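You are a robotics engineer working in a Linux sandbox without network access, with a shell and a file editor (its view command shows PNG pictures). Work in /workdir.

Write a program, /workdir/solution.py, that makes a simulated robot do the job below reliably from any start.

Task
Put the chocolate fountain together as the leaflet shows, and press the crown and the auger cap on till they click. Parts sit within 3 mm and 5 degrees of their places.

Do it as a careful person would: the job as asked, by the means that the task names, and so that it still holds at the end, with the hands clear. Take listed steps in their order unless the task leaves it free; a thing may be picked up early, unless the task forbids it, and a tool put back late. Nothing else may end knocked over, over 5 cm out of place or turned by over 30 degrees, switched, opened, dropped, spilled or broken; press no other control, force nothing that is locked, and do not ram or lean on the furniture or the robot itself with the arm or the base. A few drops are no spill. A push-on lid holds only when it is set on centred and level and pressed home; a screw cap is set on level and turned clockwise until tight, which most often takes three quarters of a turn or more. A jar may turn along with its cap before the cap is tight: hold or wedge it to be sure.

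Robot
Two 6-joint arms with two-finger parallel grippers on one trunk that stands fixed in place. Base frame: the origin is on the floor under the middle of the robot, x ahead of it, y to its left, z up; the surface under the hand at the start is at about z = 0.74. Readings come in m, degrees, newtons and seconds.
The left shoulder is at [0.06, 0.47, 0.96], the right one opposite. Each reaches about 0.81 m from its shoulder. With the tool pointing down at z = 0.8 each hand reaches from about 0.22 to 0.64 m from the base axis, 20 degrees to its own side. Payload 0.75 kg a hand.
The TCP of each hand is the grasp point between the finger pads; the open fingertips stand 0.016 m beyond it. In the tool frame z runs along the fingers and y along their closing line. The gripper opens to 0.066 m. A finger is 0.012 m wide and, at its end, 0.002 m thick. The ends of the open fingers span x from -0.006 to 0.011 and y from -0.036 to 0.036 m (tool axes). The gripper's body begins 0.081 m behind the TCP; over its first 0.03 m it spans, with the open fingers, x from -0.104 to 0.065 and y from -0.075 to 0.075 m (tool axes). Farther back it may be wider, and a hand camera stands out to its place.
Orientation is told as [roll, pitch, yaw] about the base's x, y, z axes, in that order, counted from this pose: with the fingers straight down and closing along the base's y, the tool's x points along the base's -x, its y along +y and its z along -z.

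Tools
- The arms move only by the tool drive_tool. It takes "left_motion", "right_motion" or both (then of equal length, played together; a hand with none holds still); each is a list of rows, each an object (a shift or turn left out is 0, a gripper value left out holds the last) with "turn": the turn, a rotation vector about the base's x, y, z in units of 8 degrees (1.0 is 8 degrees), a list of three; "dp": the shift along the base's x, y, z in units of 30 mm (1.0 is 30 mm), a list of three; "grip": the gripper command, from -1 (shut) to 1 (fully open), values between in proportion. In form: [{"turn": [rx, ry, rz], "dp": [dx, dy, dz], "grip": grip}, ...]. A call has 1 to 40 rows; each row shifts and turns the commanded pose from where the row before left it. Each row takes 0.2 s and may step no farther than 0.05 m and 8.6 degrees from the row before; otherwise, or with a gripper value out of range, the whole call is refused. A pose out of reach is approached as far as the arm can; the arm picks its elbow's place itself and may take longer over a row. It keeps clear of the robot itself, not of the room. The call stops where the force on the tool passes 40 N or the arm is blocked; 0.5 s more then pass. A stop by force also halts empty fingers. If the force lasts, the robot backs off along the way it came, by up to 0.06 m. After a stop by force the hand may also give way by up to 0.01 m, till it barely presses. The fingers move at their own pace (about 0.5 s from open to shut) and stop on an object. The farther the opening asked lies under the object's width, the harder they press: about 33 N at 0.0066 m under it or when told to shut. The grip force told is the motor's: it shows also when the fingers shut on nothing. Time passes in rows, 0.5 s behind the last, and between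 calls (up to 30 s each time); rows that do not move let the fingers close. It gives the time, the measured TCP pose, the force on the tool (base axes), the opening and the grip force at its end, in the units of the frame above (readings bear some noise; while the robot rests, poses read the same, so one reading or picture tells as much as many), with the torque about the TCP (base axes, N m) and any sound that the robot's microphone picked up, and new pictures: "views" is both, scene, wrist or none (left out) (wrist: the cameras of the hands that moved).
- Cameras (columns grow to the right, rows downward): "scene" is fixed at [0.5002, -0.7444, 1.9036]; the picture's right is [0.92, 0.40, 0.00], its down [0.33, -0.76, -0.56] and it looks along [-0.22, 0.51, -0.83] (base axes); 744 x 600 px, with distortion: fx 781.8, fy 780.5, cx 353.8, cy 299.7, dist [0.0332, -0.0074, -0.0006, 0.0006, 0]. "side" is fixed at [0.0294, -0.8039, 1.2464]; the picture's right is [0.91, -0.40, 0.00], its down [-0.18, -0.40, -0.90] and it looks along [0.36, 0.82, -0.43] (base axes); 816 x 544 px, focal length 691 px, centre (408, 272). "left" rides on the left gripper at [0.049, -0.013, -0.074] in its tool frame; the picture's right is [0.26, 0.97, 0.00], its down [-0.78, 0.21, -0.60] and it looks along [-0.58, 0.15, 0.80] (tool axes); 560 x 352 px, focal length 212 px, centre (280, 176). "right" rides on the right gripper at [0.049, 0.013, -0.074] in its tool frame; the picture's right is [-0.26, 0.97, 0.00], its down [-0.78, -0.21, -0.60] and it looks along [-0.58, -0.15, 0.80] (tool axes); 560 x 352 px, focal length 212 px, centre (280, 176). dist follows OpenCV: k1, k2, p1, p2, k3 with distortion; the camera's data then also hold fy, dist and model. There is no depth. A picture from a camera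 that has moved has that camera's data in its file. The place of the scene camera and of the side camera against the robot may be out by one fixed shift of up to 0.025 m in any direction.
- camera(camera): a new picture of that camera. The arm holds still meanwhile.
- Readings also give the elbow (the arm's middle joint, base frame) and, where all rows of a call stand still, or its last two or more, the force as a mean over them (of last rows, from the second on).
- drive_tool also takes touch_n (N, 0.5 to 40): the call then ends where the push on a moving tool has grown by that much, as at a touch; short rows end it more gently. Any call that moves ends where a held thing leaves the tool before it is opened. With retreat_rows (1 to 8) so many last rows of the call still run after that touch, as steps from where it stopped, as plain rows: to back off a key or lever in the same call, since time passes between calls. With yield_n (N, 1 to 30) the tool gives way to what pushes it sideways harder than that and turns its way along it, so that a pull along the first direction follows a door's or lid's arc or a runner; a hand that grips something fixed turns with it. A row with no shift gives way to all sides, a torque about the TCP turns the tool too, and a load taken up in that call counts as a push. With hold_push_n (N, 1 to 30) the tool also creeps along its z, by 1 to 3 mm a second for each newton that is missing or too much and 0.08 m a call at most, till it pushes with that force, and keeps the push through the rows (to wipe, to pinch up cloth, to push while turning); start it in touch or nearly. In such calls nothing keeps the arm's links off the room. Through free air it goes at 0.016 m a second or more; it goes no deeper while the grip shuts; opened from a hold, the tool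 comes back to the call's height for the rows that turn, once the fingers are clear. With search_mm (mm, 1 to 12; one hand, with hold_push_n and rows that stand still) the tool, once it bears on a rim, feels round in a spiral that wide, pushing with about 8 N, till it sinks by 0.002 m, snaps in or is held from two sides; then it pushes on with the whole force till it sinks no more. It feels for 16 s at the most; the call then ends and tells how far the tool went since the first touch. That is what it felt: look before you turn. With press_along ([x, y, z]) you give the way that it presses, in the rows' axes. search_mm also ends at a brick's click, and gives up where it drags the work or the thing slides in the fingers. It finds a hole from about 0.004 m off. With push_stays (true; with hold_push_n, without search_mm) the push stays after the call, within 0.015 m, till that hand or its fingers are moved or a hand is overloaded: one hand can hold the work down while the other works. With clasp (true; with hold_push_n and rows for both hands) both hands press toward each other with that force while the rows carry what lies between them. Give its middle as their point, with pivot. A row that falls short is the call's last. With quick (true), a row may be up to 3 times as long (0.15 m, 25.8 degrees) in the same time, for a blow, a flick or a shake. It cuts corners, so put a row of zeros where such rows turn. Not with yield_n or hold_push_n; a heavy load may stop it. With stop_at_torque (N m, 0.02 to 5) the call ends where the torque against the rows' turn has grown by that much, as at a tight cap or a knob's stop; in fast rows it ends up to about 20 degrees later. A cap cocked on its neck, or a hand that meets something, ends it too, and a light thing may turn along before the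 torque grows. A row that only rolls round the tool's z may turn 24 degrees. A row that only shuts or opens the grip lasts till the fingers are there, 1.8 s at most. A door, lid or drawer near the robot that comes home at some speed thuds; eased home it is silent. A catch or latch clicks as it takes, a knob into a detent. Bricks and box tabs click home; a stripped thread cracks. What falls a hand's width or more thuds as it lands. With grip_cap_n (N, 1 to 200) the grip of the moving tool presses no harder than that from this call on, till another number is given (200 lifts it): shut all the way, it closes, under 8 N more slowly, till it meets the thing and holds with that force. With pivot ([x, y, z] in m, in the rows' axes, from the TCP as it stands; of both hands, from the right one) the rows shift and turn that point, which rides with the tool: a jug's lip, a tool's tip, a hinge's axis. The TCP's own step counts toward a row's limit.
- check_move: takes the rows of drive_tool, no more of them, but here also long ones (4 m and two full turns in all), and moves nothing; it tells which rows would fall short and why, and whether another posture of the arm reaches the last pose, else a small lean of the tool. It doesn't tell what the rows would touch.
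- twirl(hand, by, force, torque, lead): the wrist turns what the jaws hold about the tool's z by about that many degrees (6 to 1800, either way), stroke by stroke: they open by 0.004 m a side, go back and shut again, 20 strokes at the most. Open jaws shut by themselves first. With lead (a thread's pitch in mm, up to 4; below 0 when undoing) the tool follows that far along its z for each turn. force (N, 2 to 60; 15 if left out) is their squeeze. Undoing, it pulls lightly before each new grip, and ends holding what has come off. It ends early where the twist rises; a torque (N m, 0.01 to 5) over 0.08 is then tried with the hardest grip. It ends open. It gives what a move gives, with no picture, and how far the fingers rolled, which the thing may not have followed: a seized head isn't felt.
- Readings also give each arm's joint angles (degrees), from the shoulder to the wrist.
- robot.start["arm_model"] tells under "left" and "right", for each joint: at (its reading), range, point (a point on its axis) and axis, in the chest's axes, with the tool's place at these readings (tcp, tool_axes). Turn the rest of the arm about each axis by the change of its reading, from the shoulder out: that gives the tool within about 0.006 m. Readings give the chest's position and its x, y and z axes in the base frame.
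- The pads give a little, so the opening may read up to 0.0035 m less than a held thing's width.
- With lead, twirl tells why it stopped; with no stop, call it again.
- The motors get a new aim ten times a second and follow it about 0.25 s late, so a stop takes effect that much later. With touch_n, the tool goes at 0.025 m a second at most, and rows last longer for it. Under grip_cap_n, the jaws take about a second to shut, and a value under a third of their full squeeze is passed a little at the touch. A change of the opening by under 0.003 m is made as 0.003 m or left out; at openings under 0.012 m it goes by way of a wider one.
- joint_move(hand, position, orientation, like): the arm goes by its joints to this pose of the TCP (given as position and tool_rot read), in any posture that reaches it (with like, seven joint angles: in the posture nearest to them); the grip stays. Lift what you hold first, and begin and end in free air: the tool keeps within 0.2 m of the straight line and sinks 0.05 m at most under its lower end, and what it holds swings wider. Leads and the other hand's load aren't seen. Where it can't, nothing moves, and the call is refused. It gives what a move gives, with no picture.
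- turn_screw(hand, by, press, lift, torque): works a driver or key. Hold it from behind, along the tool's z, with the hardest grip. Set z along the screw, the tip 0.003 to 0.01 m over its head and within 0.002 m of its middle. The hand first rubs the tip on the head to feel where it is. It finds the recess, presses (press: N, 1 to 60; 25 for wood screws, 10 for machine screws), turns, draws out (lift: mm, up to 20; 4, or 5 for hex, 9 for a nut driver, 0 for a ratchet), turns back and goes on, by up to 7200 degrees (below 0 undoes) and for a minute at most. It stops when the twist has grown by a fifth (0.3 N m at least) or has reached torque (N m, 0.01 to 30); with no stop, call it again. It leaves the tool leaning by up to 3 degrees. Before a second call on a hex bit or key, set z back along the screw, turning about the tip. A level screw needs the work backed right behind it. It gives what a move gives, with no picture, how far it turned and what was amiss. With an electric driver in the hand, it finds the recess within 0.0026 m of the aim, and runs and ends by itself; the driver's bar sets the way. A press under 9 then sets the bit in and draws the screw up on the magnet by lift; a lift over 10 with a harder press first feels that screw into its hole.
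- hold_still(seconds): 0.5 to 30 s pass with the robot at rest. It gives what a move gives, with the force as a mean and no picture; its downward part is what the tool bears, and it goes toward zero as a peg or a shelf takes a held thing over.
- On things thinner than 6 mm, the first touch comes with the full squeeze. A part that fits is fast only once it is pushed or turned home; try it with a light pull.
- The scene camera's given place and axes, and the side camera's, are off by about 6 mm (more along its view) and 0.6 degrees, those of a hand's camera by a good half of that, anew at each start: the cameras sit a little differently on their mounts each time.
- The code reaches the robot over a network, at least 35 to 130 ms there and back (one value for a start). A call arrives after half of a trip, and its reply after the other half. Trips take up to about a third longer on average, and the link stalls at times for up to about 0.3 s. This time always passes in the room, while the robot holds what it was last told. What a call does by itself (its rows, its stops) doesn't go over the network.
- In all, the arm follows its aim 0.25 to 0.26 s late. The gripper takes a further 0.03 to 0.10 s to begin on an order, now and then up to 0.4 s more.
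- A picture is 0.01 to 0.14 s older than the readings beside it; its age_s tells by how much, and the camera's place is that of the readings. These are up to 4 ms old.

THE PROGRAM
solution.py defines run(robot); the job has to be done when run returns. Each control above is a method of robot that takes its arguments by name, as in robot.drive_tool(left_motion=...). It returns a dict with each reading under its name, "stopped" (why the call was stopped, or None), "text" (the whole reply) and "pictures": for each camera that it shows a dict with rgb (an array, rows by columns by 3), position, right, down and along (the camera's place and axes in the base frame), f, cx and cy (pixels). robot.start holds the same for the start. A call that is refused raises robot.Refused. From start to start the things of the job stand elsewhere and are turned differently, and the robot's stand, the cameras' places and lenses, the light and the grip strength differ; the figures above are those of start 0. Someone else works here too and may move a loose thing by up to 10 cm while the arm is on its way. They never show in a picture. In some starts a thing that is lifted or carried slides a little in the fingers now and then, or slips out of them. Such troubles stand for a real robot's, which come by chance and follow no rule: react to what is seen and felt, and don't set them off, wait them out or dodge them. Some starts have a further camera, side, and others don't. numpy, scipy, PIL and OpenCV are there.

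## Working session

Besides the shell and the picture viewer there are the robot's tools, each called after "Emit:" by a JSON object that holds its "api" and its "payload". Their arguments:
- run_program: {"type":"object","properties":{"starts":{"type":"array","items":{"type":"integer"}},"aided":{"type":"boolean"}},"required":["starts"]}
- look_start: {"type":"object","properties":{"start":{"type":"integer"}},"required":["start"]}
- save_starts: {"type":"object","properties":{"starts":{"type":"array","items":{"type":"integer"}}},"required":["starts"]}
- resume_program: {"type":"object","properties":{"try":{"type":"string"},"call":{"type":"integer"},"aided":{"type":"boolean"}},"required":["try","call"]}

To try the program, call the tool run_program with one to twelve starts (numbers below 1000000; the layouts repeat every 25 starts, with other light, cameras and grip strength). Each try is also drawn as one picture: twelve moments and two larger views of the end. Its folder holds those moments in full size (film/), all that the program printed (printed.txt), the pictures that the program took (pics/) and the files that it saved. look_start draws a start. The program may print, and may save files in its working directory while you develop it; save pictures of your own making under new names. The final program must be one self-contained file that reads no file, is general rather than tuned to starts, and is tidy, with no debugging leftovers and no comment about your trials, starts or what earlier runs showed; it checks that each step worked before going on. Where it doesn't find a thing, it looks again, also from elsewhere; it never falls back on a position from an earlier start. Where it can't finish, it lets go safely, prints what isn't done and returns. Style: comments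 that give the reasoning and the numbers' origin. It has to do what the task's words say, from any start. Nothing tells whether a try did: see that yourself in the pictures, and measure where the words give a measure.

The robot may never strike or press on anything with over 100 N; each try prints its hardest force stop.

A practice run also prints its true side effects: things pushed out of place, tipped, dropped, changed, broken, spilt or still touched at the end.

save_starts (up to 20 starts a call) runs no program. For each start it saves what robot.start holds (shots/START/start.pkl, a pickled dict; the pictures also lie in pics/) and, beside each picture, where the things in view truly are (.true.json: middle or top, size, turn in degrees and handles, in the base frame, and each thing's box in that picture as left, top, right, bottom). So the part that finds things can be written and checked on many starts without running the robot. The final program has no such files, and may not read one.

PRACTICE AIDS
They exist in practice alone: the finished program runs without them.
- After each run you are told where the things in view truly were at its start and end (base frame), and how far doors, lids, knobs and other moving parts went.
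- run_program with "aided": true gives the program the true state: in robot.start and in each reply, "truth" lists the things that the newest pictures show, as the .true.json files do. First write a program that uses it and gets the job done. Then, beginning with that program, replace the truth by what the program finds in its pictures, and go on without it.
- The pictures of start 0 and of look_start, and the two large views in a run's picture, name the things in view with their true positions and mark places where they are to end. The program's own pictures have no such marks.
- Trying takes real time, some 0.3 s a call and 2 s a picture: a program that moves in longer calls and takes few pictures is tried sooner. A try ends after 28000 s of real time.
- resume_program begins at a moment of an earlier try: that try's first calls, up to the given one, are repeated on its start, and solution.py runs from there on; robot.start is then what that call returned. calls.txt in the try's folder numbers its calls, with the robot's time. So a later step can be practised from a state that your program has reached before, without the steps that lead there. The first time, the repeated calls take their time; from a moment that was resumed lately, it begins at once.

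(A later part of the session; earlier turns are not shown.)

Emit:
{"api": "run_program", "payload": {"starts": [401,402,403,407,408,410,411,412,414,415,416,421], "aided": false}}

```text
start 401: the program ran to its end; ended at 775 s after 458 calls; force stops 0; side effects: none; picture: runs/038_start401/film.png
truly, at the start (base frame, m): fountain base middle [0.459, -0.06, 0.791], turned -92.0 degrees; auger bearing middle [0.338, -0.167, 0.744], turned 102.0 degrees; fountain auger middle [0.5, 0.133, 0.829], turned -60.0 degrees; fountain tower middle [0.38, 0.084, 0.824], turned 166.0 degrees; large tier middle [0.495, -0.235, 0.755], turned -90.0 degrees; tier spacer middle [0.426, 0.183, 0.746], turned 27.0 degrees; medium tier middle [0.367, -0.309, 0.755], turned 68.0 degrees; tier spacer middle [0.338, -0.433, 0.746], turned -22.0 degrees; small tier middle [0.346, 0.279, 0.755], turned -115.0 degrees; fountain crown middle [0.506, -0.394, 0.751], turned -172.0 degrees; auger cap middle [0.329, 0.118, 0.75], turned -90.0 degrees; leaflet middle [0.669, -0.285, 0.873], turned -90.0 degrees; leaflet middle [0.676, 0.165, 0.873], turned 90.0 degrees; carousel post middle [0.564, -0.551, 0.819], turned -90.0 degrees
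truly, at the end (base frame, m): fountain base middle [0.459, -0.06, 0.791], turned -92.0 degrees; auger bearing middle [0.459, -0.059, 0.822], turned 109.0 degrees; fountain auger middle [0.459, -0.06, 0.915], turned -77.0 degrees; fountain tower middle [0.46, -0.06, 0.89], turned 151.0 degrees; large tier middle [0.46, -0.059, 0.861], turned -72.0 degrees; tier spacer middle [0.46, -0.06, 0.882], turned -19.0 degrees; medium tier middle [0.46, -0.06, 0.903], turned 82.0 degrees; tier spacer middle [0.46, -0.06, 0.924], turned 12.0 degrees; small tier middle [0.46, -0.06, 0.945], turned -126.0 degrees; fountain crown middle [0.46, -0.06, 0.975], turned -135.0 degrees; auger cap middle [0.459, -0.06, 1.002], turned -122.0 degrees; carousel post middle [0.564, -0.551, 0.819], turned -90.0 degrees; carousel spindle middle [0.564, -0.62, 0.832], turned -90.0 degrees

start 402: the program ran to its end; ended at 663 s after 405 calls; force stops 0; side effects: none; picture: runs/038_start402/film.png
truly, at the start (base frame, m): fountain base middle [0.385, 0.0, 0.791], turned -90.0 degrees; auger bearing middle [0.43, 0.258, 0.744], turned 86.0 degrees; fountain auger middle [0.388, 0.139, 0.829], turned -92.0 degrees; fountain tower middle [0.357, 0.376, 0.824], turned 171.0 degrees; large tier middle [0.409, -0.182, 0.755], turned -87.0 degrees; tier spacer middle [0.259, -0.042, 0.746], turned -67.0 degrees; medium tier middle [0.264, -0.262, 0.755], turned -112.0 degrees; tier spacer middle [0.253, -0.14, 0.746], turned -48.0 degrees; small tier middle [0.303, 0.203, 0.755], turned 14.0 degrees; fountain crown middle [0.432, -0.315, 0.751], turned 41.0 degrees; auger cap middle [0.331, -0.413, 0.75], turned 176.0 degrees; leaflet middle [0.595, -0.22, 0.873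], turned -90.0 degrees; leaflet middle [0.576, 0.215, 0.873], turned 90.0 degrees
truly, at the end (base frame, m): fountain base middle [0.385, 0.0, 0.791], turned -90.0 degrees; fountain auger middle [0.386, 0.0, 0.915], turned -104.0 degrees; fountain tower middle [0.385, 0.0, 0.89], turned 135.0 degrees; large tier middle [0.386, 0.0, 0.861], turned -70.0 degrees; tier spacer middle [0.386, 0.001, 0.924], turned -106.0 degrees; medium tier middle [0.386, 0.0, 0.903], turned -147.0 degrees; small tier middle [0.386, 0.0, 0.945], turned 7.0 degrees; fountain crown middle [0.385, 0.0, 0.975], turned 75.0 degrees; auger cap middle [0.386, 0.0, 1.002], turned -155.0 degrees; carousel post middle [0.464, -0.501, 0.819], turned -90.0 degrees; carousel spindle middle [0.464, -0.57, 0.832], turned -90.0 degrees; carousel candle middle [0.516, -0.501, 0.778], turned -90.0 degrees; carousel post middle [0.464, -0.639, 0.819], turned -90.0 degrees; carousel candle middle [0.516, -0.547, 0.778], turned -90.0 degrees; parts block middle [0.49, -0.57, 0.75], turned 90.0 degrees; carousel candle middle [0.516, -0.593, 0.778], turned -90.0 degrees

start 403: the program ran to its end; ended at 775 s after 491 calls; force stops 0; side effects: none; picture: runs/038_start403/film.png
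truly, at the start (base frame, m): fountain base middle [0.435, 0.0, 0.791], turned -90.0 degrees; auger bearing middle [0.478, 0.26, 0.744], turned -87.0 degrees; fountain auger middle [0.493, 0.135, 0.829], turned -78.0 degrees; fountain tower middle [0.305, 0.316, 0.824], turned 138.0 degrees; large tier middle [0.451, -0.173, 0.755], turned -82.0 degrees; tier spacer middle [0.456, 0.342, 0.746], turned 97.0 degrees; medium tier middle [0.313, -0.224, 0.755], turned -69.0 degrees; tier spacer middle [0.31, -0.122, 0.746], turned 108.0 degrees; small tier middle [0.372, 0.153, 0.755], turned -1.0 degrees; fountain crown middle [0.454, -0.346, 0.751], turned -66.0 degrees; auger cap middle [0.285, 0.055, 0.75], turned -86.0 degrees; leaflet middle [0.626, 0.215, 0.873], turned 90.0 degrees; leaflet middle [0.638, -0.238, 0.873], turned -89.0 degrees
truly, at the end (base frame, m): fountain base middle [0.435, 0.0, 0.791], turned -90.0 degrees; auger bearing middle [0.435, -0.001, 0.822], turned -107.0 degrees; fountain auger middle [0.435, -0.001, 0.915], turned -107.0 degrees; fountain tower middle [0.435, -0.001, 0.89], turned 73.0 degrees; large tier middle [0.435, 0.0, 0.861], turned -70.0 degrees; tier spacer middle [0.435, 0.0, 0.882], turned 60.0 degrees; medium tier middle [0.435, 0.0, 0.903], turned -63.0 degrees; tier spacer middle [0.435, -0.001, 0.924], turned 103.0 degrees; small tier middle [0.435, -0.001, 0.945], turned -7.0 degrees; fountain crown middle [0.435, -0.001, 0.975], turned -32.0 degrees; auger cap middle [0.435, -0.001, 1.002], turned -104.0 degrees; carousel post middle [0.514, -0.501, 0.819], turned -90.0 degrees; carousel spindle middle [0.514, -0.57, 0.832], turned -90.0 degrees; carousel post middle [0.514, -0.639, 0.819], turned -90.0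 degrees; carousel candle middle [0.566, -0.501, 0.778], turned -90.0 degrees; carousel candle middle [0.566, -0.547, 0.778], turned -90.0 degrees
Step 1: the bearing is not where it was.

start 407: the program ran to its end; ended at 719 s after 494 calls; force stops 0; side effects: none; picture: runs/038_start407/film.png
truly, at the start (base frame, m): fountain base middle [0.43, 0.03, 0.791], turned -88.0 degrees; auger bearing middle [0.337, 0.331, 0.744], turned -35.0 degrees; fountain auger middle [0.413, 0.214, 0.829], turned -95.0 degrees; fountain tower middle [0.407, 0.306, 0.824], turned 100.0 degrees; large tier middle [0.462, -0.137, 0.755], turned -94.0 degrees; tier spacer middle [0.312, 0.167, 0.746], turned 88.0 degrees; medium tier middle [0.359, -0.273, 0.755], turned 154.0 degrees; tier spacer middle [0.282, -0.101, 0.746], turned -163.0 degrees; small tier middle [0.453, 0.422, 0.755], turned 122.0 degrees; fountain crown middle [0.376, -0.379, 0.751], turned 78.0 degrees; auger cap middle [0.273, 0.107, 0.75], turned 106.0 degrees; leaflet middle [0.626, 0.265, 0.873], turned 90.0 degrees
truly, at the end (base frame, m): fountain base middle [0.43, 0.03, 0.791], turned -88.0 degrees; auger bearing middle [0.43, 0.031, 0.822], turned -73.0 degrees; fountain auger middle [0.43, 0.031, 0.915], turned -129.0 degrees; fountain tower middle [0.43, 0.03, 0.89], turned 79.0 degrees; large tier middle [0.431, 0.029, 0.861], turned -84.0 degrees; tier spacer middle [0.431, 0.03, 0.882], turned 90.0 degrees; medium tier middle [0.43, 0.03, 0.903], turned 169.0 degrees; tier spacer middle [0.43, 0.03, 0.924], turned 158.0 degrees; small tier middle [0.43, 0.029, 0.945], turned 78.0 degrees; fountain crown middle [0.43, 0.03, 0.975], turned 116.0 degrees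; auger cap middle [0.43, 0.031, 1.002], turned 156.0 degrees; carousel post middle [0.514, -0.451, 0.819], turned -90.0 degrees; carousel spindle middle [0.514, -0.52, 0.832], turned -90.0 degrees; carousel post middle [0.514, -0.589, 0.819], turned -90.0 degrees; carousel candle middle [0.566, -0.451, 0.778], turned -90.0 degrees; carousel candle middle [0.566, -0.497, 0.778], turned -90.0 degrees

start 408: the program ran to its end; ended at 718 s after 439 calls; force stops 0; side effects: none; picture: runs/038_start408/film.png
truly, at the start (base frame, m): fountain base middle [0.435, 0.05, 0.791], turned -90.0 degrees; auger bearing middle [0.308, 0.082, 0.744], turned 163.0 degrees; fountain auger middle [0.414, 0.169, 0.829], turned -68.0 degrees; fountain tower middle [0.348, 0.42, 0.824], turned -10.0 degrees; large tier middle [0.459, -0.118, 0.755], turned -82.0 degrees; tier spacer middle [0.441, 0.288, 0.746], turned -103.0 degrees; medium tier middle [0.33, -0.23, 0.755], turned -90.0 degrees; tier spacer middle [0.3, -0.137, 0.746], turned 72.0 degrees; small tier middle [0.432, 0.415, 0.755], turned -4.0 degrees; fountain crown middle [0.493, -0.292, 0.751], turned 153.0 degrees; auger cap middle [0.336, -0.325, 0.75], turned 85.0 degrees; leaflet middle [0.626, 0.265, 0.873], turned 90.0 degrees; leaflet middle [0.655, -0.173, 0.873], turned -86.0 degrees; carousel post middle [0.514, -0.451, 0.819], turned -90.0 degrees
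truly, at the end (base frame, m): fountain base middle [0.435, 0.05, 0.791], turned -90.0 degrees; auger bearing middle [0.436, 0.05, 0.822], turned 166.0 degrees; fountain auger middle [0.435, 0.049, 0.915], turned -78.0 degrees; fountain tower middle [0.436, 0.05, 0.89], turned -92.0 degrees; large tier middle [0.436, 0.05, 0.861], turned -68.0 degrees; medium tier middle [0.436, 0.05, 0.903], turned -78.0 degrees; tier spacer middle [0.436, 0.05, 0.924], turned 93.0 degrees; small tier middle [0.436, 0.05, 0.945], turned -45.0 degrees; fountain crown middle [0.436, 0.05, 0.975], turned -173.0 degrees; auger cap middle [0.435, 0.049, 1.002], turned 111.0 degrees; carousel post middle [0.514, -0.451, 0.819], turned -90.0 degrees; carousel spindle middle [0.514, -0.52, 0.832], turned -90.0 degrees; carousel candle middle [0.566, -0.451, 0.778], turned -90.0 degrees; carousel candle middle [0.566, -0.497, 0.778], turned -90.0 degrees; parts block middle [0.54, -0.52, 0.75], turned 90.0 degrees; carousel candle middle [0.566, -0.543, 0.778], turned -90.0 degrees

start 410: the program ran to its end; ended at 711 s after 446 calls; force stops 0; side effects: none; picture: runs/038_start410/film.png
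truly, at the start (base frame, m): fountain base middle [0.426, 0.053, 0.791], turned -95.0 degrees; auger bearing middle [0.296, -0.032, 0.744], turned 51.0 degrees; fountain auger middle [0.425, 0.21, 0.829], turned -123.0 degrees; fountain tower middle [0.459, 0.402, 0.824], turned 123.0 degrees; large tier middle [0.413, -0.152, 0.755], turned -114.0 degrees; tier spacer middle [0.285, 0.419, 0.746], turned -18.0 degrees; medium tier middle [0.326, -0.317, 0.755], turned 3.0 degrees; tier spacer middle [0.46, -0.294, 0.746], turned -27.0 degrees; small tier middle [0.344, 0.332, 0.755], turned -18.0 degrees; fountain crown middle [0.428, -0.37, 0.751], turned -7.0 degrees; auger cap middle [0.287, -0.086, 0.75], turned 78.0 degrees; leaflet middle [0.634, -0.16, 0.873], turned -90.0 degrees; leaflet middle [0.626, 0.265, 0.873], turned 90.0 degrees; carousel post middle [0.514, -0.451, 0.819], turned -90.0 degrees
truly, at the end (base frame, m): fountain base middle [0.426, 0.053, 0.791], turned -95.0 degrees; auger bearing middle [0.426, 0.053, 0.822], turned 53.0 degrees; fountain auger middle [0.426, 0.053, 0.915], turned -136.0 degrees; fountain tower middle [0.427, 0.053, 0.89], turned 80.0 degrees; large tier middle [0.427, 0.053, 0.861], turned -103.0 degrees; tier spacer middle [0.427, 0.053, 0.924], turned -54.0 degrees; medium tier middle [0.427, 0.053, 0.903], turned 26.0 degrees; tier spacer middle [0.427, 0.052, 0.882], turned -26.0 degrees; small tier middle [0.427, 0.053, 0.945], turned -41.0 degrees; fountain crown middle [0.427, 0.053, 0.975], turned 23.0 degrees; auger cap middle [0.426, 0.053, 1.002], turned 101.0 degrees; carousel post middle [0.514, -0.451, 0.819], turned -90.0 degrees; carousel spindle middle [0.514, -0.52, 0.832], turned -90.0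 degrees; carousel candle middle [0.566, -0.451, 0.778], turned -90.0 degrees; carousel candle middle [0.566, -0.497, 0.778], turned -90.0 degrees; parts block middle [0.54, -0.52, 0.75], turned 90.0 degrees

start 411: the program ran to its end; ended at 767 s after 491 calls; force stops 0; side effects: none; picture: runs/038_start411/film.png
truly, at the start (base frame, m): fountain base middle [0.485, 0.05, 0.791], turned -90.0 degrees; auger bearing middle [0.327, 0.2, 0.744], turned 16.0 degrees; fountain auger middle [0.495, 0.202, 0.829], turned -115.0 degrees; fountain tower middle [0.44, 0.274, 0.824], turned -114.0 degrees; large tier middle [0.497, -0.174, 0.755], turned -87.0 degrees; tier spacer middle [0.328, -0.014, 0.746], turned 12.0 degrees; medium tier middle [0.389, -0.363, 0.755], turned -117.0 degrees; tier spacer middle [0.394, -0.123, 0.746], turned 145.0 degrees; small tier middle [0.374, 0.364, 0.755], turned 101.0 degrees; fountain crown middle [0.516, -0.349, 0.751], turned -118.0 degrees; auger cap middle [0.365, 0.124, 0.75], turned -159.0 degrees; leaflet middle [0.697, -0.19, 0.873], turned -95.0 degrees
truly, at the end (base frame, m): fountain base middle [0.485, 0.05, 0.791], turned -90.0 degrees; auger bearing middle [0.485, 0.05, 0.822], turned 20.0 degrees; fountain auger middle [0.485, 0.05, 0.915], turned 171.0 degrees; fountain tower middle [0.485, 0.049, 0.89], turned -132.0 degrees; large tier middle [0.486, 0.049, 0.861], turned -70.0 degrees; tier spacer middle [0.486, 0.049, 0.924], turned 3.0 degrees; medium tier middle [0.485, 0.05, 0.903], turned -84.0 degrees; tier spacer middle [0.485, 0.05, 0.882], turned 150.0 degrees; small tier middle [0.486, 0.05, 0.945], turned 74.0 degrees; fountain crown middle [0.485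, 0.049, 0.975], turned -84.0 degrees; auger cap middle [0.485, 0.05, 1.002], turned -153.0 degrees; carousel post middle [0.564, -0.451, 0.819], turned -90.0 degrees; carousel spindle middle [0.564, -0.52, 0.832], turned -90.0 degrees; carousel candle middle [0.616, -0.451, 0.778], turned -90.0 degrees; leaflet middle [0.386, -0.77, 0.873], turned 90.0 degrees

start 412: the program ran to its end; ended at 642 s after 407 calls; force stops 0; side effects: none; picture: runs/038_start412/film.png
truly, at the start (base frame, m): fountain base middle [0.421, -0.008, 0.791], turned -98.0 degrees; auger bearing middle [0.339, -0.218, 0.744], turned 157.0 degrees; fountain auger middle [0.465, 0.18, 0.829], turned -60.0 degrees; fountain tower middle [0.439, 0.37, 0.824], turned 10.0 degrees; large tier middle [0.452, -0.207, 0.755], turned -81.0 degrees; tier spacer middle [0.359, 0.145, 0.746], turned 50.0 degrees; medium tier middle [0.322, -0.314, 0.755], turned -101.0 degrees; tier spacer middle [0.284, -0.147, 0.746], turned 86.0 degrees; small tier middle [0.446, 0.269, 0.755], turned -78.0 degrees; fountain crown middle [0.479, -0.355, 0.751], turned -122.0 degrees; auger cap middle [0.264, 0.053, 0.75], turned -14.0 degrees; leaflet middle [0.626, 0.215, 0.873], turned 90.0 degrees; leaflet middle [0.642, -0.228, 0.873], turned -92.0 degrees
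truly, at the end (base frame, m): fountain base middle [0.421, -0.008, 0.791], turned -98.0 degrees; auger bearing middle [0.421, -0.007, 0.822], turned 120.0 degrees; fountain auger middle [0.421, -0.008, 0.915], turned -92.0 degrees; fountain tower middle [0.421, -0.008, 0.89], turned -34.0 degrees; large tier middle [0.421, -0.008, 0.861], turned -60.0 degrees; tier spacer middle [0.421, -0.008, 0.882], turned 46.0 degrees; medium tier middle [0.422, -0.007, 0.903], turned -80.0 degrees; tier spacer middle [0.421, -0.007, 0.924], turned 52.0 degrees; small tier middle [0.421, -0.008, 0.945], turned -103.0 degrees; fountain crown middle [0.421, -0.008, 0.975], turned -55.0 degrees; auger cap middle [0.421, -0.008, 1.002], turned 24.0 degrees; carousel post middle [0.514, -0.501, 0.819], turned -90.0 degrees; carousel spindle middle [0.514, -0.57, 0.832], turned -90.0 degrees; carousel post middle [0.514, -0.639, 0.819], turned -90.0 degrees; carousel candle middle [0.566, -0.501, 0.778], turned -90.0 degrees; carousel candle middle [0.566, -0.547, 0.778], turned -90.0 degrees

start 414: the program ran to its end; ended at 798 s after 496 calls; force stops 0; side effects: none; picture: runs/038_start414/film.png
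truly, at the start (base frame, m): fountain base middle [0.396, 0.048, 0.791], turned -89.0 degrees; auger bearing middle [0.344, 0.282, 0.744], turned 11.0 degrees; fountain auger middle [0.478, 0.224, 0.829], turned -105.0 degrees; fountain tower middle [0.291, 0.403, 0.824], turned -63.0 degrees; large tier middle [0.445, -0.125, 0.755], turned -91.0 degrees; tier spacer middle [0.363, 0.177, 0.746], turned -152.0 degrees; medium tier middle [0.309, -0.241, 0.755], turned -101.0 degrees; tier spacer middle [0.322, -0.114, 0.746], turned 136.0 degrees; small tier middle [0.446, 0.355, 0.755], turned 36.0 degrees; fountain crown middle [0.466, -0.312, 0.751], turned -178.0 degrees; auger cap middle [0.396, -0.24, 0.75], turned -73.0 degrees; leaflet middle [0.618, -0.202, 0.873], turned -89.0 degrees; leaflet middle [0.626, 0.265, 0.873], turned 90.0 degrees; carousel post middle [0.514, -0.451, 0.819], turned -90.0 degrees
truly, at the end (base frame, m): fountain base middle [0.396, 0.048, 0.791], turned -89.0 degrees; auger bearing middle [0.397, 0.048, 0.822], turned -52.0 degrees; fountain auger middle [0.397, 0.048, 0.915], turned -156.0 degrees; fountain tower middle [0.396, 0.047, 0.89], turned -143.0 degrees; large tier middle [0.397, 0.048, 0.861], turned -76.0 degrees; tier spacer middle [0.397, 0.047, 0.882], turned -161.0 degrees; medium tier middle [0.396, 0.048, 0.903], turned -87.0 degrees; tier spacer middle [0.396, 0.047, 0.924], turned 150.0 degrees; small tier middle [0.396, 0.048, 0.945], turned 1.0 degrees; fountain crown middle [0.396, 0.047, 0.975], turned -113.0 degrees; auger cap middle [0.397, 0.048, 1.002], turned -46.0 degrees; carousel post middle [0.514, -0.451, 0.819], turned -90.0 degrees; carousel spindle middle [0.514, -0.52, 0.832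], turned -90.0 degrees; carousel candle middle [0.566, -0.451, 0.778], turned -90.0 degrees; carousel candle middle [0.566, -0.497, 0.778], turned -90.0 degrees; parts block middle [0.54, -0.52, 0.75], turned 90.0 degrees
Step 7: the spacer is not where it was.

start 415: the program ran to its end; ended at 689 s after 462 calls; force stops 0; side effects: none; picture: runs/038_start415/film.png
truly, at the start (base frame, m): fountain base middle [0.432, -0.121, 0.791], turned -89.0 degrees; auger bearing middle [0.294, -0.211, 0.744], turned -34.0 degrees; fountain auger middle [0.453, 0.007, 0.829], turned -92.0 degrees; fountain tower middle [0.482, 0.108, 0.824], turned -175.0 degrees; large tier middle [0.444, -0.306, 0.755], turned -89.0 degrees; tier spacer middle [0.323, 0.009, 0.746], turned -33.0 degrees; medium tier middle [0.304, -0.382, 0.755], turned -74.0 degrees; tier spacer middle [0.379, -0.478, 0.746], turned 1.0 degrees; small tier middle [0.318, 0.205, 0.755], turned -163.0 degrees; fountain crown middle [0.455, -0.446, 0.751], turned -6.0 degrees; auger cap middle [0.31, -0.122, 0.75], turned 25.0 degrees; leaflet middle [0.626, 0.115, 0.873], turned 90.0 degrees; leaflet middle [0.641, -0.327, 0.873], turned -91.0 degrees
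truly, at the end (base frame, m): fountain base middle [0.432, -0.121, 0.791], turned -89.0 degrees; auger bearing middle [0.433, -0.12, 0.822], turned -83.0 degrees; fountain auger middle [0.432, -0.121, 0.915], turned -102.0 degrees; fountain tower middle [0.433, -0.12, 0.89], turned 169.0 degrees; large tier middle [0.433, -0.119, 0.861], turned -68.0 degrees; tier spacer middle [0.433, -0.12, 0.924], turned -36.0 degrees; medium tier middle [0.433, -0.12, 0.903], turned -51.0 degrees; tier spacer middle [0.433, -0.12, 0.882], turned 44.0 degrees; small tier middle [0.434, -0.12, 0.945], turned 155.0 degrees; fountain crown middle [0.433, -0.12, 0.975], turned 35.0 degrees; auger cap middle [0.432, -0.121, 1.002], turned 14.0 degrees; carousel post middle [0.514, -0.601, 0.819], turned -90.0 degrees; carousel spindle middle [0.514, -0.67, 0.832], turned -90.0 degrees; leaflet middle [0.641, -0.327, 0.873], turned -91.0 degrees

start 416: the program ran to its end; ended at 727 s after 458 calls; force stops 0; side effects: none; picture: runs/038_start416/film.png
truly, at the start (base frame, m): fountain base middle [0.485, 0.05, 0.791], turned -90.0 degrees; auger bearing middle [0.353, 0.127, 0.744], turned 108.0 degrees; fountain auger middle [0.519, 0.207, 0.829], turned -80.0 degrees; fountain tower middle [0.425, 0.414, 0.824], turned -177.0 degrees; large tier middle [0.529, -0.161, 0.755], turned -84.0 degrees; tier spacer middle [0.48, 0.28, 0.746], turned 10.0 degrees; medium tier middle [0.362, -0.247, 0.755], turned -75.0 degrees; tier spacer middle [0.329, -0.137, 0.746], turned 72.0 degrees; small tier middle [0.358, 0.32, 0.755], turned 148.0 degrees; fountain crown middle [0.444, -0.37, 0.751], turned -73.0 degrees; auger cap middle [0.335, -0.002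, 0.75], turned -110.0 degrees; leaflet middle [0.676, 0.265, 0.873], turned 90.0 degrees; leaflet middle [0.714, -0.181, 0.873], turned -88.0 degrees
truly, at the end (base frame, m): fountain base middle [0.485, 0.05, 0.791], turned -90.0 degrees; auger bearing middle [0.485, 0.049, 0.822], turned 80.0 degrees; fountain auger middle [0.485, 0.05, 0.915], turned -95.0 degrees; fountain tower middle [0.485, 0.049, 0.89], turned 146.0 degrees; large tier middle [0.486, 0.049, 0.861], turned -67.0 degrees; tier spacer middle [0.486, 0.049, 0.882], turned -41.0 degrees; medium tier middle [0.486, 0.049, 0.903], turned -59.0 degrees; tier spacer middle [0.485, 0.049, 0.924], turned 72.0 degrees; small tier middle [0.486, 0.05, 0.945], turned 130.0 degrees; fountain crown middle [0.485, 0.049, 0.975], turned -37.0 degrees; auger cap middle [0.485, 0.05, 1.002], turned -113.0 degrees; carousel post middle [0.564, -0.451, 0.819], turned -90.0 degrees; carousel spindle middle [0.564, -0.52, 0.832], turned -90.0 degrees; carousel post middle [0.564, -0.589, 0.819], turned -90.0 degrees

start 421: the program ran to its end; ended at 723 s after 482 calls; force stops 0; side effects: none; picture: runs/038_start421/film.png
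truly, at the start (base frame, m): fountain base middle [0.517, 0.024, 0.791], turned -86.0 degrees; auger bearing middle [0.366, 0.023, 0.744], turned -10.0 degrees; fountain auger middle [0.536, 0.151, 0.829], turned -124.0 degrees; fountain tower middle [0.566, 0.3, 0.824], turned 102.0 degrees; large tier middle [0.545, -0.163, 0.755], turned -90.0 degrees; tier spacer middle [0.409, 0.177, 0.746], turned 154.0 degrees; medium tier middle [0.412, -0.311, 0.755], turned 89.0 degrees; tier spacer middle [0.391, -0.185, 0.746], turned 131.0 degrees; small tier middle [0.486, 0.331, 0.755], turned -83.0 degrees; fountain crown middle [0.533, -0.313, 0.751], turned -34.0 degrees; auger cap middle [0.366, 0.066, 0.75], turned -11.0 degrees; leaflet middle [0.744, -0.222, 0.873], turned -91.0 degrees; carousel post middle [0.614, -0.501, 0.819], turned -90.0 degrees
truly, at the end (base frame, m): fountain base middle [0.518, 0.024, 0.791], turned -86.0 degrees; auger bearing middle [0.518, 0.024, 0.822], turned 18.0 degrees; fountain auger middle [0.517, 0.025, 0.915], turned -134.0 degrees; fountain tower middle [0.518, 0.024, 0.89], turned 76.0 degrees; large tier middle [0.518, 0.024, 0.861], turned -75.0 degrees; tier spacer middle [0.518, 0.024, 0.882], turned 150.0 degrees; medium tier middle [0.519, 0.025, 0.903], turned 114.0 degrees; tier spacer middle [0.518, 0.025, 0.924], turned 138.0 degrees; small tier middle [0.518, 0.024, 0.945], turned -111.0 degrees; fountain crown middle [0.518, 0.024, 0.975], turned -4.0 degrees; auger cap middle [0.517, 0.025, 1.002], turned -3.0 degrees; carousel post middle [0.614, -0.501, 0.819], turned -90.0 degrees
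```

View /workdir/runs/038_start408/film.png

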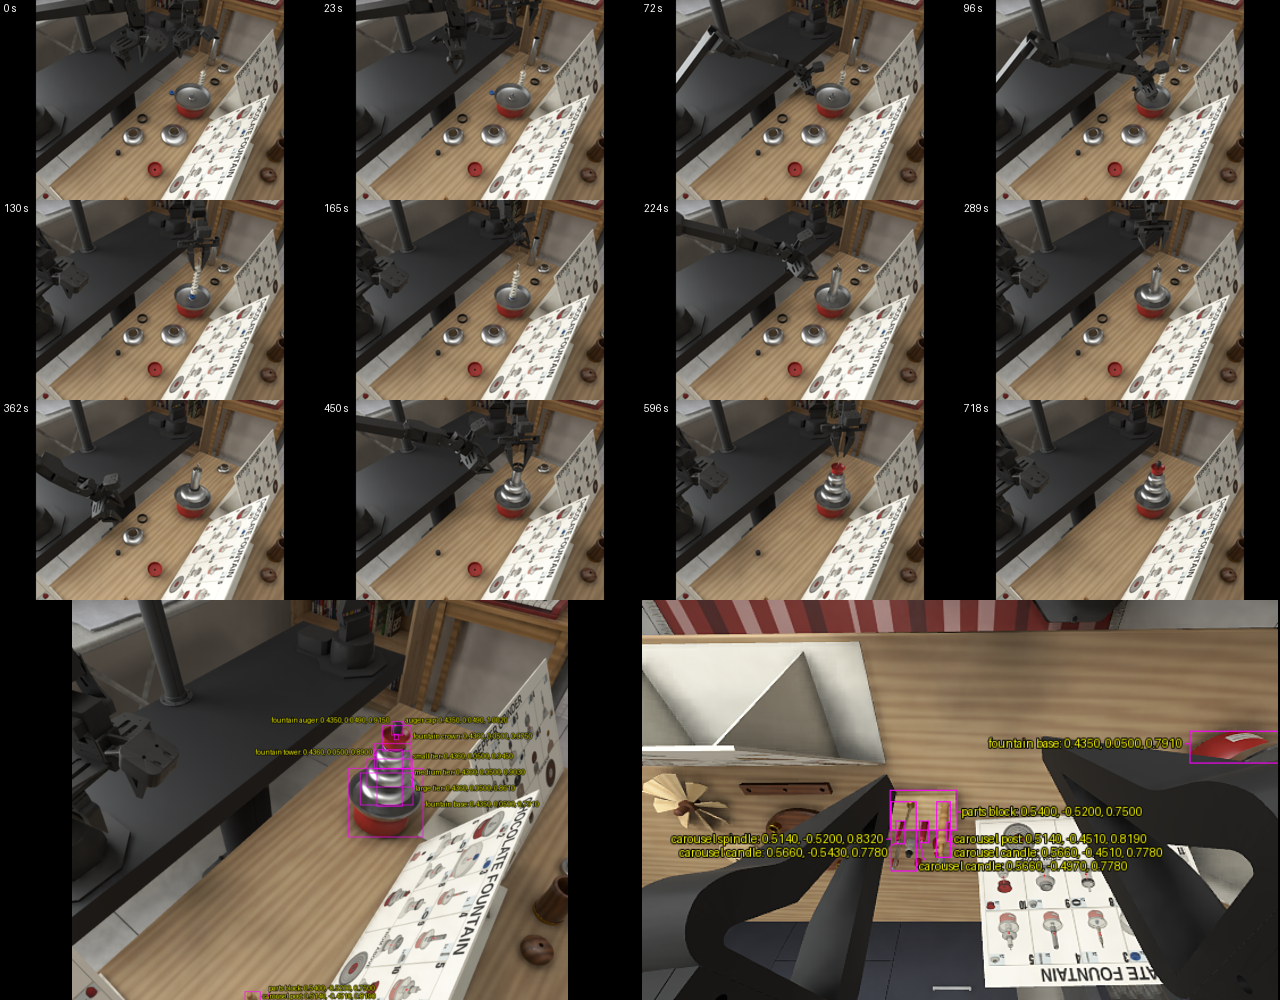

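```bash
cd /workdir && for d in runs/038_start*; do echo "== $d: clicks $(grep -ci click $d/calls.txt) thuds $(grep -ci thud $d/calls.txt)"; cat $d/printed.txt; done; tail -15 runs/038_start408/calls.txt | cut -c1-220
```

```text
== runs/038_start401: clicks 0 thuds 0
== runs/038_start402: clicks 0 thuds 0
== runs/038_start403: clicks 0 thuds 0
Step 1: the bearing is not where it was.
== runs/038_start407: clicks 0 thuds 0
== runs/038_start408: clicks 0 thuds 0
== runs/038_start410: clicks 0 thuds 0
== runs/038_start411: clicks 0 thuds 0
== runs/038_start412: clicks 0 thuds 0
== runs/038_start414: clicks 0 thuds 0
Step 7: the spacer is not where it was.
== runs/038_start415: clicks 0 thuds 0
== runs/038_start416: clicks 0 thuds 0
== runs/038_start421: clicks 0 thuds 0
425 695.8 s drive_tool
426 696.6 s drive_tool
427 697.5 s drive_tool
428 698.3 s drive_tool
429 699.1 s drive_tool
430 700.0 s drive_tool
431 700.8 s drive_tool
432 702.3 s drive_tool
433 703.4 s drive_tool
434 705.6 s drive_tool
435 706.5 s joint_move
436 707.5 s joint_move
437 708.5 s joint_move
438 712.5 s drive_tool
439 718.2 s drive_tool
```

```bash
cd /workdir && grep -n -i "click" solution.py; echo; n=$(grep -n "def press" solution.py | head -1 | cut -d: -f1); sed -n "${n},$((n+50))p" solution.py; echo ...; tail -75 solution.py; md5sum solution.py runs/038_start408/solution.py runs/037_start419/solution.py; grep -n -E "open\(|truth|pickle|imwrite|np\.load|np\.save" solution.py
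```

```text
14:4. The crown and the cap are pressed until the microphone hears them click.
620:    """The robot, its newest readings, and whether it has heard a click."""
627:        self.robot, self.reading, self.clicked = robot, dict(robot.start), False
637:        self.clicked |= any(word in str(reply.get("heard")) for word in ("snap", "click"))
837:        """Press straight down with a point of the tool that is in touch, ever harder till a click; then ease off.
850:                if self.rig.clicked:
1980:        """Press the topmost part home with the nearer arm's empty hand; in a grip it would slide before it clicked."""
1997:        if not self.rig.clicked:
1998:            if step.name == "cap":   # once it has missed its catch, it clicks only when put on anew
2000:            raise Trouble(f"the {step.name} doesn't click")
2018:        if step.name in PRESSES and not self.rig.clicked:
2020:        self.done, self.room.tried, self.rig.clicked = self.done + 1, [], False

    def press(self, step):
        """Press the topmost part home with the nearer arm's empty hand; in a grip it would slide before it clicked."""
        how = PRESSES[step.name]
        arm = min(self.arms, key=lambda arm: np.linalg.norm(arm.shoulder - self.room.base.t))
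        if arm is not self.arm:
            self.park(self.arm)
            self.arm = arm
        top, over = step.seat + how.height, self.on_axis(step, step.over + 28)
        # The more upright the fingers, the less the wrist gives.
        attitudes = np.radians([[tilt, 0, 0] for tilt in how.tilts])
        attitude = max(attitudes, key=lambda attitude: backward(arm.shoulder, over + 0.01 * UP, attitude, how.point)[1])
        self.travel(arm, over, attitude, how.point, how.opening * MM)
        self.watch(step, how.point)
        self.observe(self.look_both())
        arm.settle(self.on_axis(step, top + 4), attitude, how.point, MM)
        arm.move(self.on_axis(step, top - 4), point=how.point, step=0.004, free=False)
        arm.push(how.point, 42)
        arm.move(over, point=how.point, step=0.012)
        if not self.rig.clicked:
            if step.name == "cap":   # once it has missed its catch, it clicks only when put on anew
                self.room.take_off(self.room.mounted.pop())
            raise Trouble(f"the {step.name} doesn't click")

    # --- the whole job

    def advance(self):
        """Do what is left of the next step."""
        step = STEPS[self.done]
        needed = sum(later.name == step.name for later in STEPS[len(self.room.mounted):])
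        if self.grasp and self.room.count(step.name) < needed:
            self.search_fountain(step)
        if len(self.room.mounted) == self.done:
            self.fetch(step)
            self.thread(step)
            self.lower(step)
            self.inspect(step, self.release())
        if len(self.room.mounted) == self.done:
            raise Trouble(f"the {step.name} is not on its seat")
        self.grasp = None
        if step.name in PRESSES and not self.rig.clicked:
            self.press(step)
        self.done, self.room.tried, self.rig.clicked = self.done + 1, [], False

    def recover(self):
        """Get the hands clear and empty."""
        if self.held and not self.still_held():
            self.release()
        for arm in (self.idle(), self.arm):
            self.withdraw(arm)
        if self.held:
            self.put_back()
...
        how = PRESSES[step.name]
        arm = min(self.arms, key=lambda arm: np.linalg.norm(arm.shoulder - self.room.base.t))
        if arm is not self.arm:
            self.park(self.arm)
            self.arm = arm
        top, over = step.seat + how.height, self.on_axis(step, step.over + 28)
        # The more upright the fingers, the less the wrist gives.
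        attitudes = np.radians([[tilt, 0, 0] for tilt in how.tilts])
        attitude = max(attitudes, key=lambda attitude: backward(arm.shoulder, over + 0.01 * UP, attitude, how.point)[1])
        self.travel(arm, over, attitude, how.point, how.opening * MM)
        self.watch(step, how.point)
        self.observe(self.look_both())
        arm.settle(self.on_axis(step, top + 4), attitude, how.point, MM)
        arm.move(self.on_axis(step, top - 4), point=how.point, step=0.004, free=False)
        arm.push(how.point, 42)
        arm.move(over, point=how.point, step=0.012)
        if not self.rig.clicked:
            if step.name == "cap":   # once it has missed its catch, it clicks only when put on anew
                self.room.take_off(self.room.mounted.pop())
            raise Trouble(f"the {step.name} doesn't click")

    # --- the whole job

    def advance(self):
        """Do what is left of the next step."""
        step = STEPS[self.done]
        needed = sum(later.name == step.name for later in STEPS[len(self.room.mounted):])
        if self.grasp and self.room.count(step.name) < needed:
            self.search_fountain(step)
        if len(self.room.mounted) == self.done:
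            self.fetch(step)
            self.thread(step)
            self.lower(step)
            self.inspect(step, self.release())
        if len(self.room.mounted) == self.done:
            raise Trouble(f"the {step.name} is not on its seat")
        self.grasp = None
        if step.name in PRESSES and not self.rig.clicked:
            self.press(step)
        self.done, self.room.tried, self.rig.clicked = self.done + 1, [], False

    def recover(self):
        """Get the hands clear and empty."""
        if self.held and not self.still_held():
            self.release()
        for arm in (self.idle(), self.arm):
            self.withdraw(arm)
        if self.held:
            self.put_back()
            self.park(self.arm)

    def work(self):
        """Do the steps in turn.  After any trouble, begin the step anew with a look over the table."""
        troubles = 0
        while self.done < len(STEPS) and troubles < 8:
            try:
                if troubles or not self.base_seen:
                    self.recover()
                    self.survey()
                self.advance()
                troubles = 0
            except Trouble as trouble:
                print(f"Step {self.done + 1}: {trouble}.")
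                troubles += 1
        if self.done < len(STEPS):
            with suppress(Trouble):
                self.recover()
            print("Not done: " + ", ".join(step.name for step in STEPS[self.done:]) + ".")
        for arm in self.arms:
            with suppress(Trouble):
                self.park(arm)


def run(robot):
    Job(robot).work()
59bb2c28de89868444cbb6a6d38883d8  solution.py
59bb2c28de89868444cbb6a6d38883d8  runs/038_start408/solution.py
59bb2c28de89868444cbb6a6d38883d8  runs/037_start419/solution.py
```

```bash
cd /workdir && for d in runs/037_start* runs/038_start*; do if [ -s $d/printed.txt ]; then echo "== $d"; cat $d/printed.txt; fi; done
```

```text
== runs/037_start404
Step 9: the crown is not where it was.
== runs/037_start405
Step 6: the medium tier is not where it was.
== runs/037_start413
Step 4: the right arm was stopped (stopped in row 4 (right hand): the held thing left the tool; the commanded pose is now the measured one).
== runs/037_start418
Step 7: the spacer is not where it was.
== runs/037_start419
Step 9: the right arm was stopped (stopped in row 28 (right hand): the held thing left the tool; the commanded pose is now the measured one).
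Step 9: the fingers didn't close well on the crown.
== runs/037_start420
Step 9: the crown is not where it was.
== runs/037_start423
Step 1: the bearing is not where it was.
Step 8: the left arm was stopped (stopped (left hand): the held thing left the tool; the commanded pose is now the measured one).
== runs/038_start403
Step 1: the bearing is not where it was.
== runs/038_start414
Step 7: the spacer is not where it was.
```

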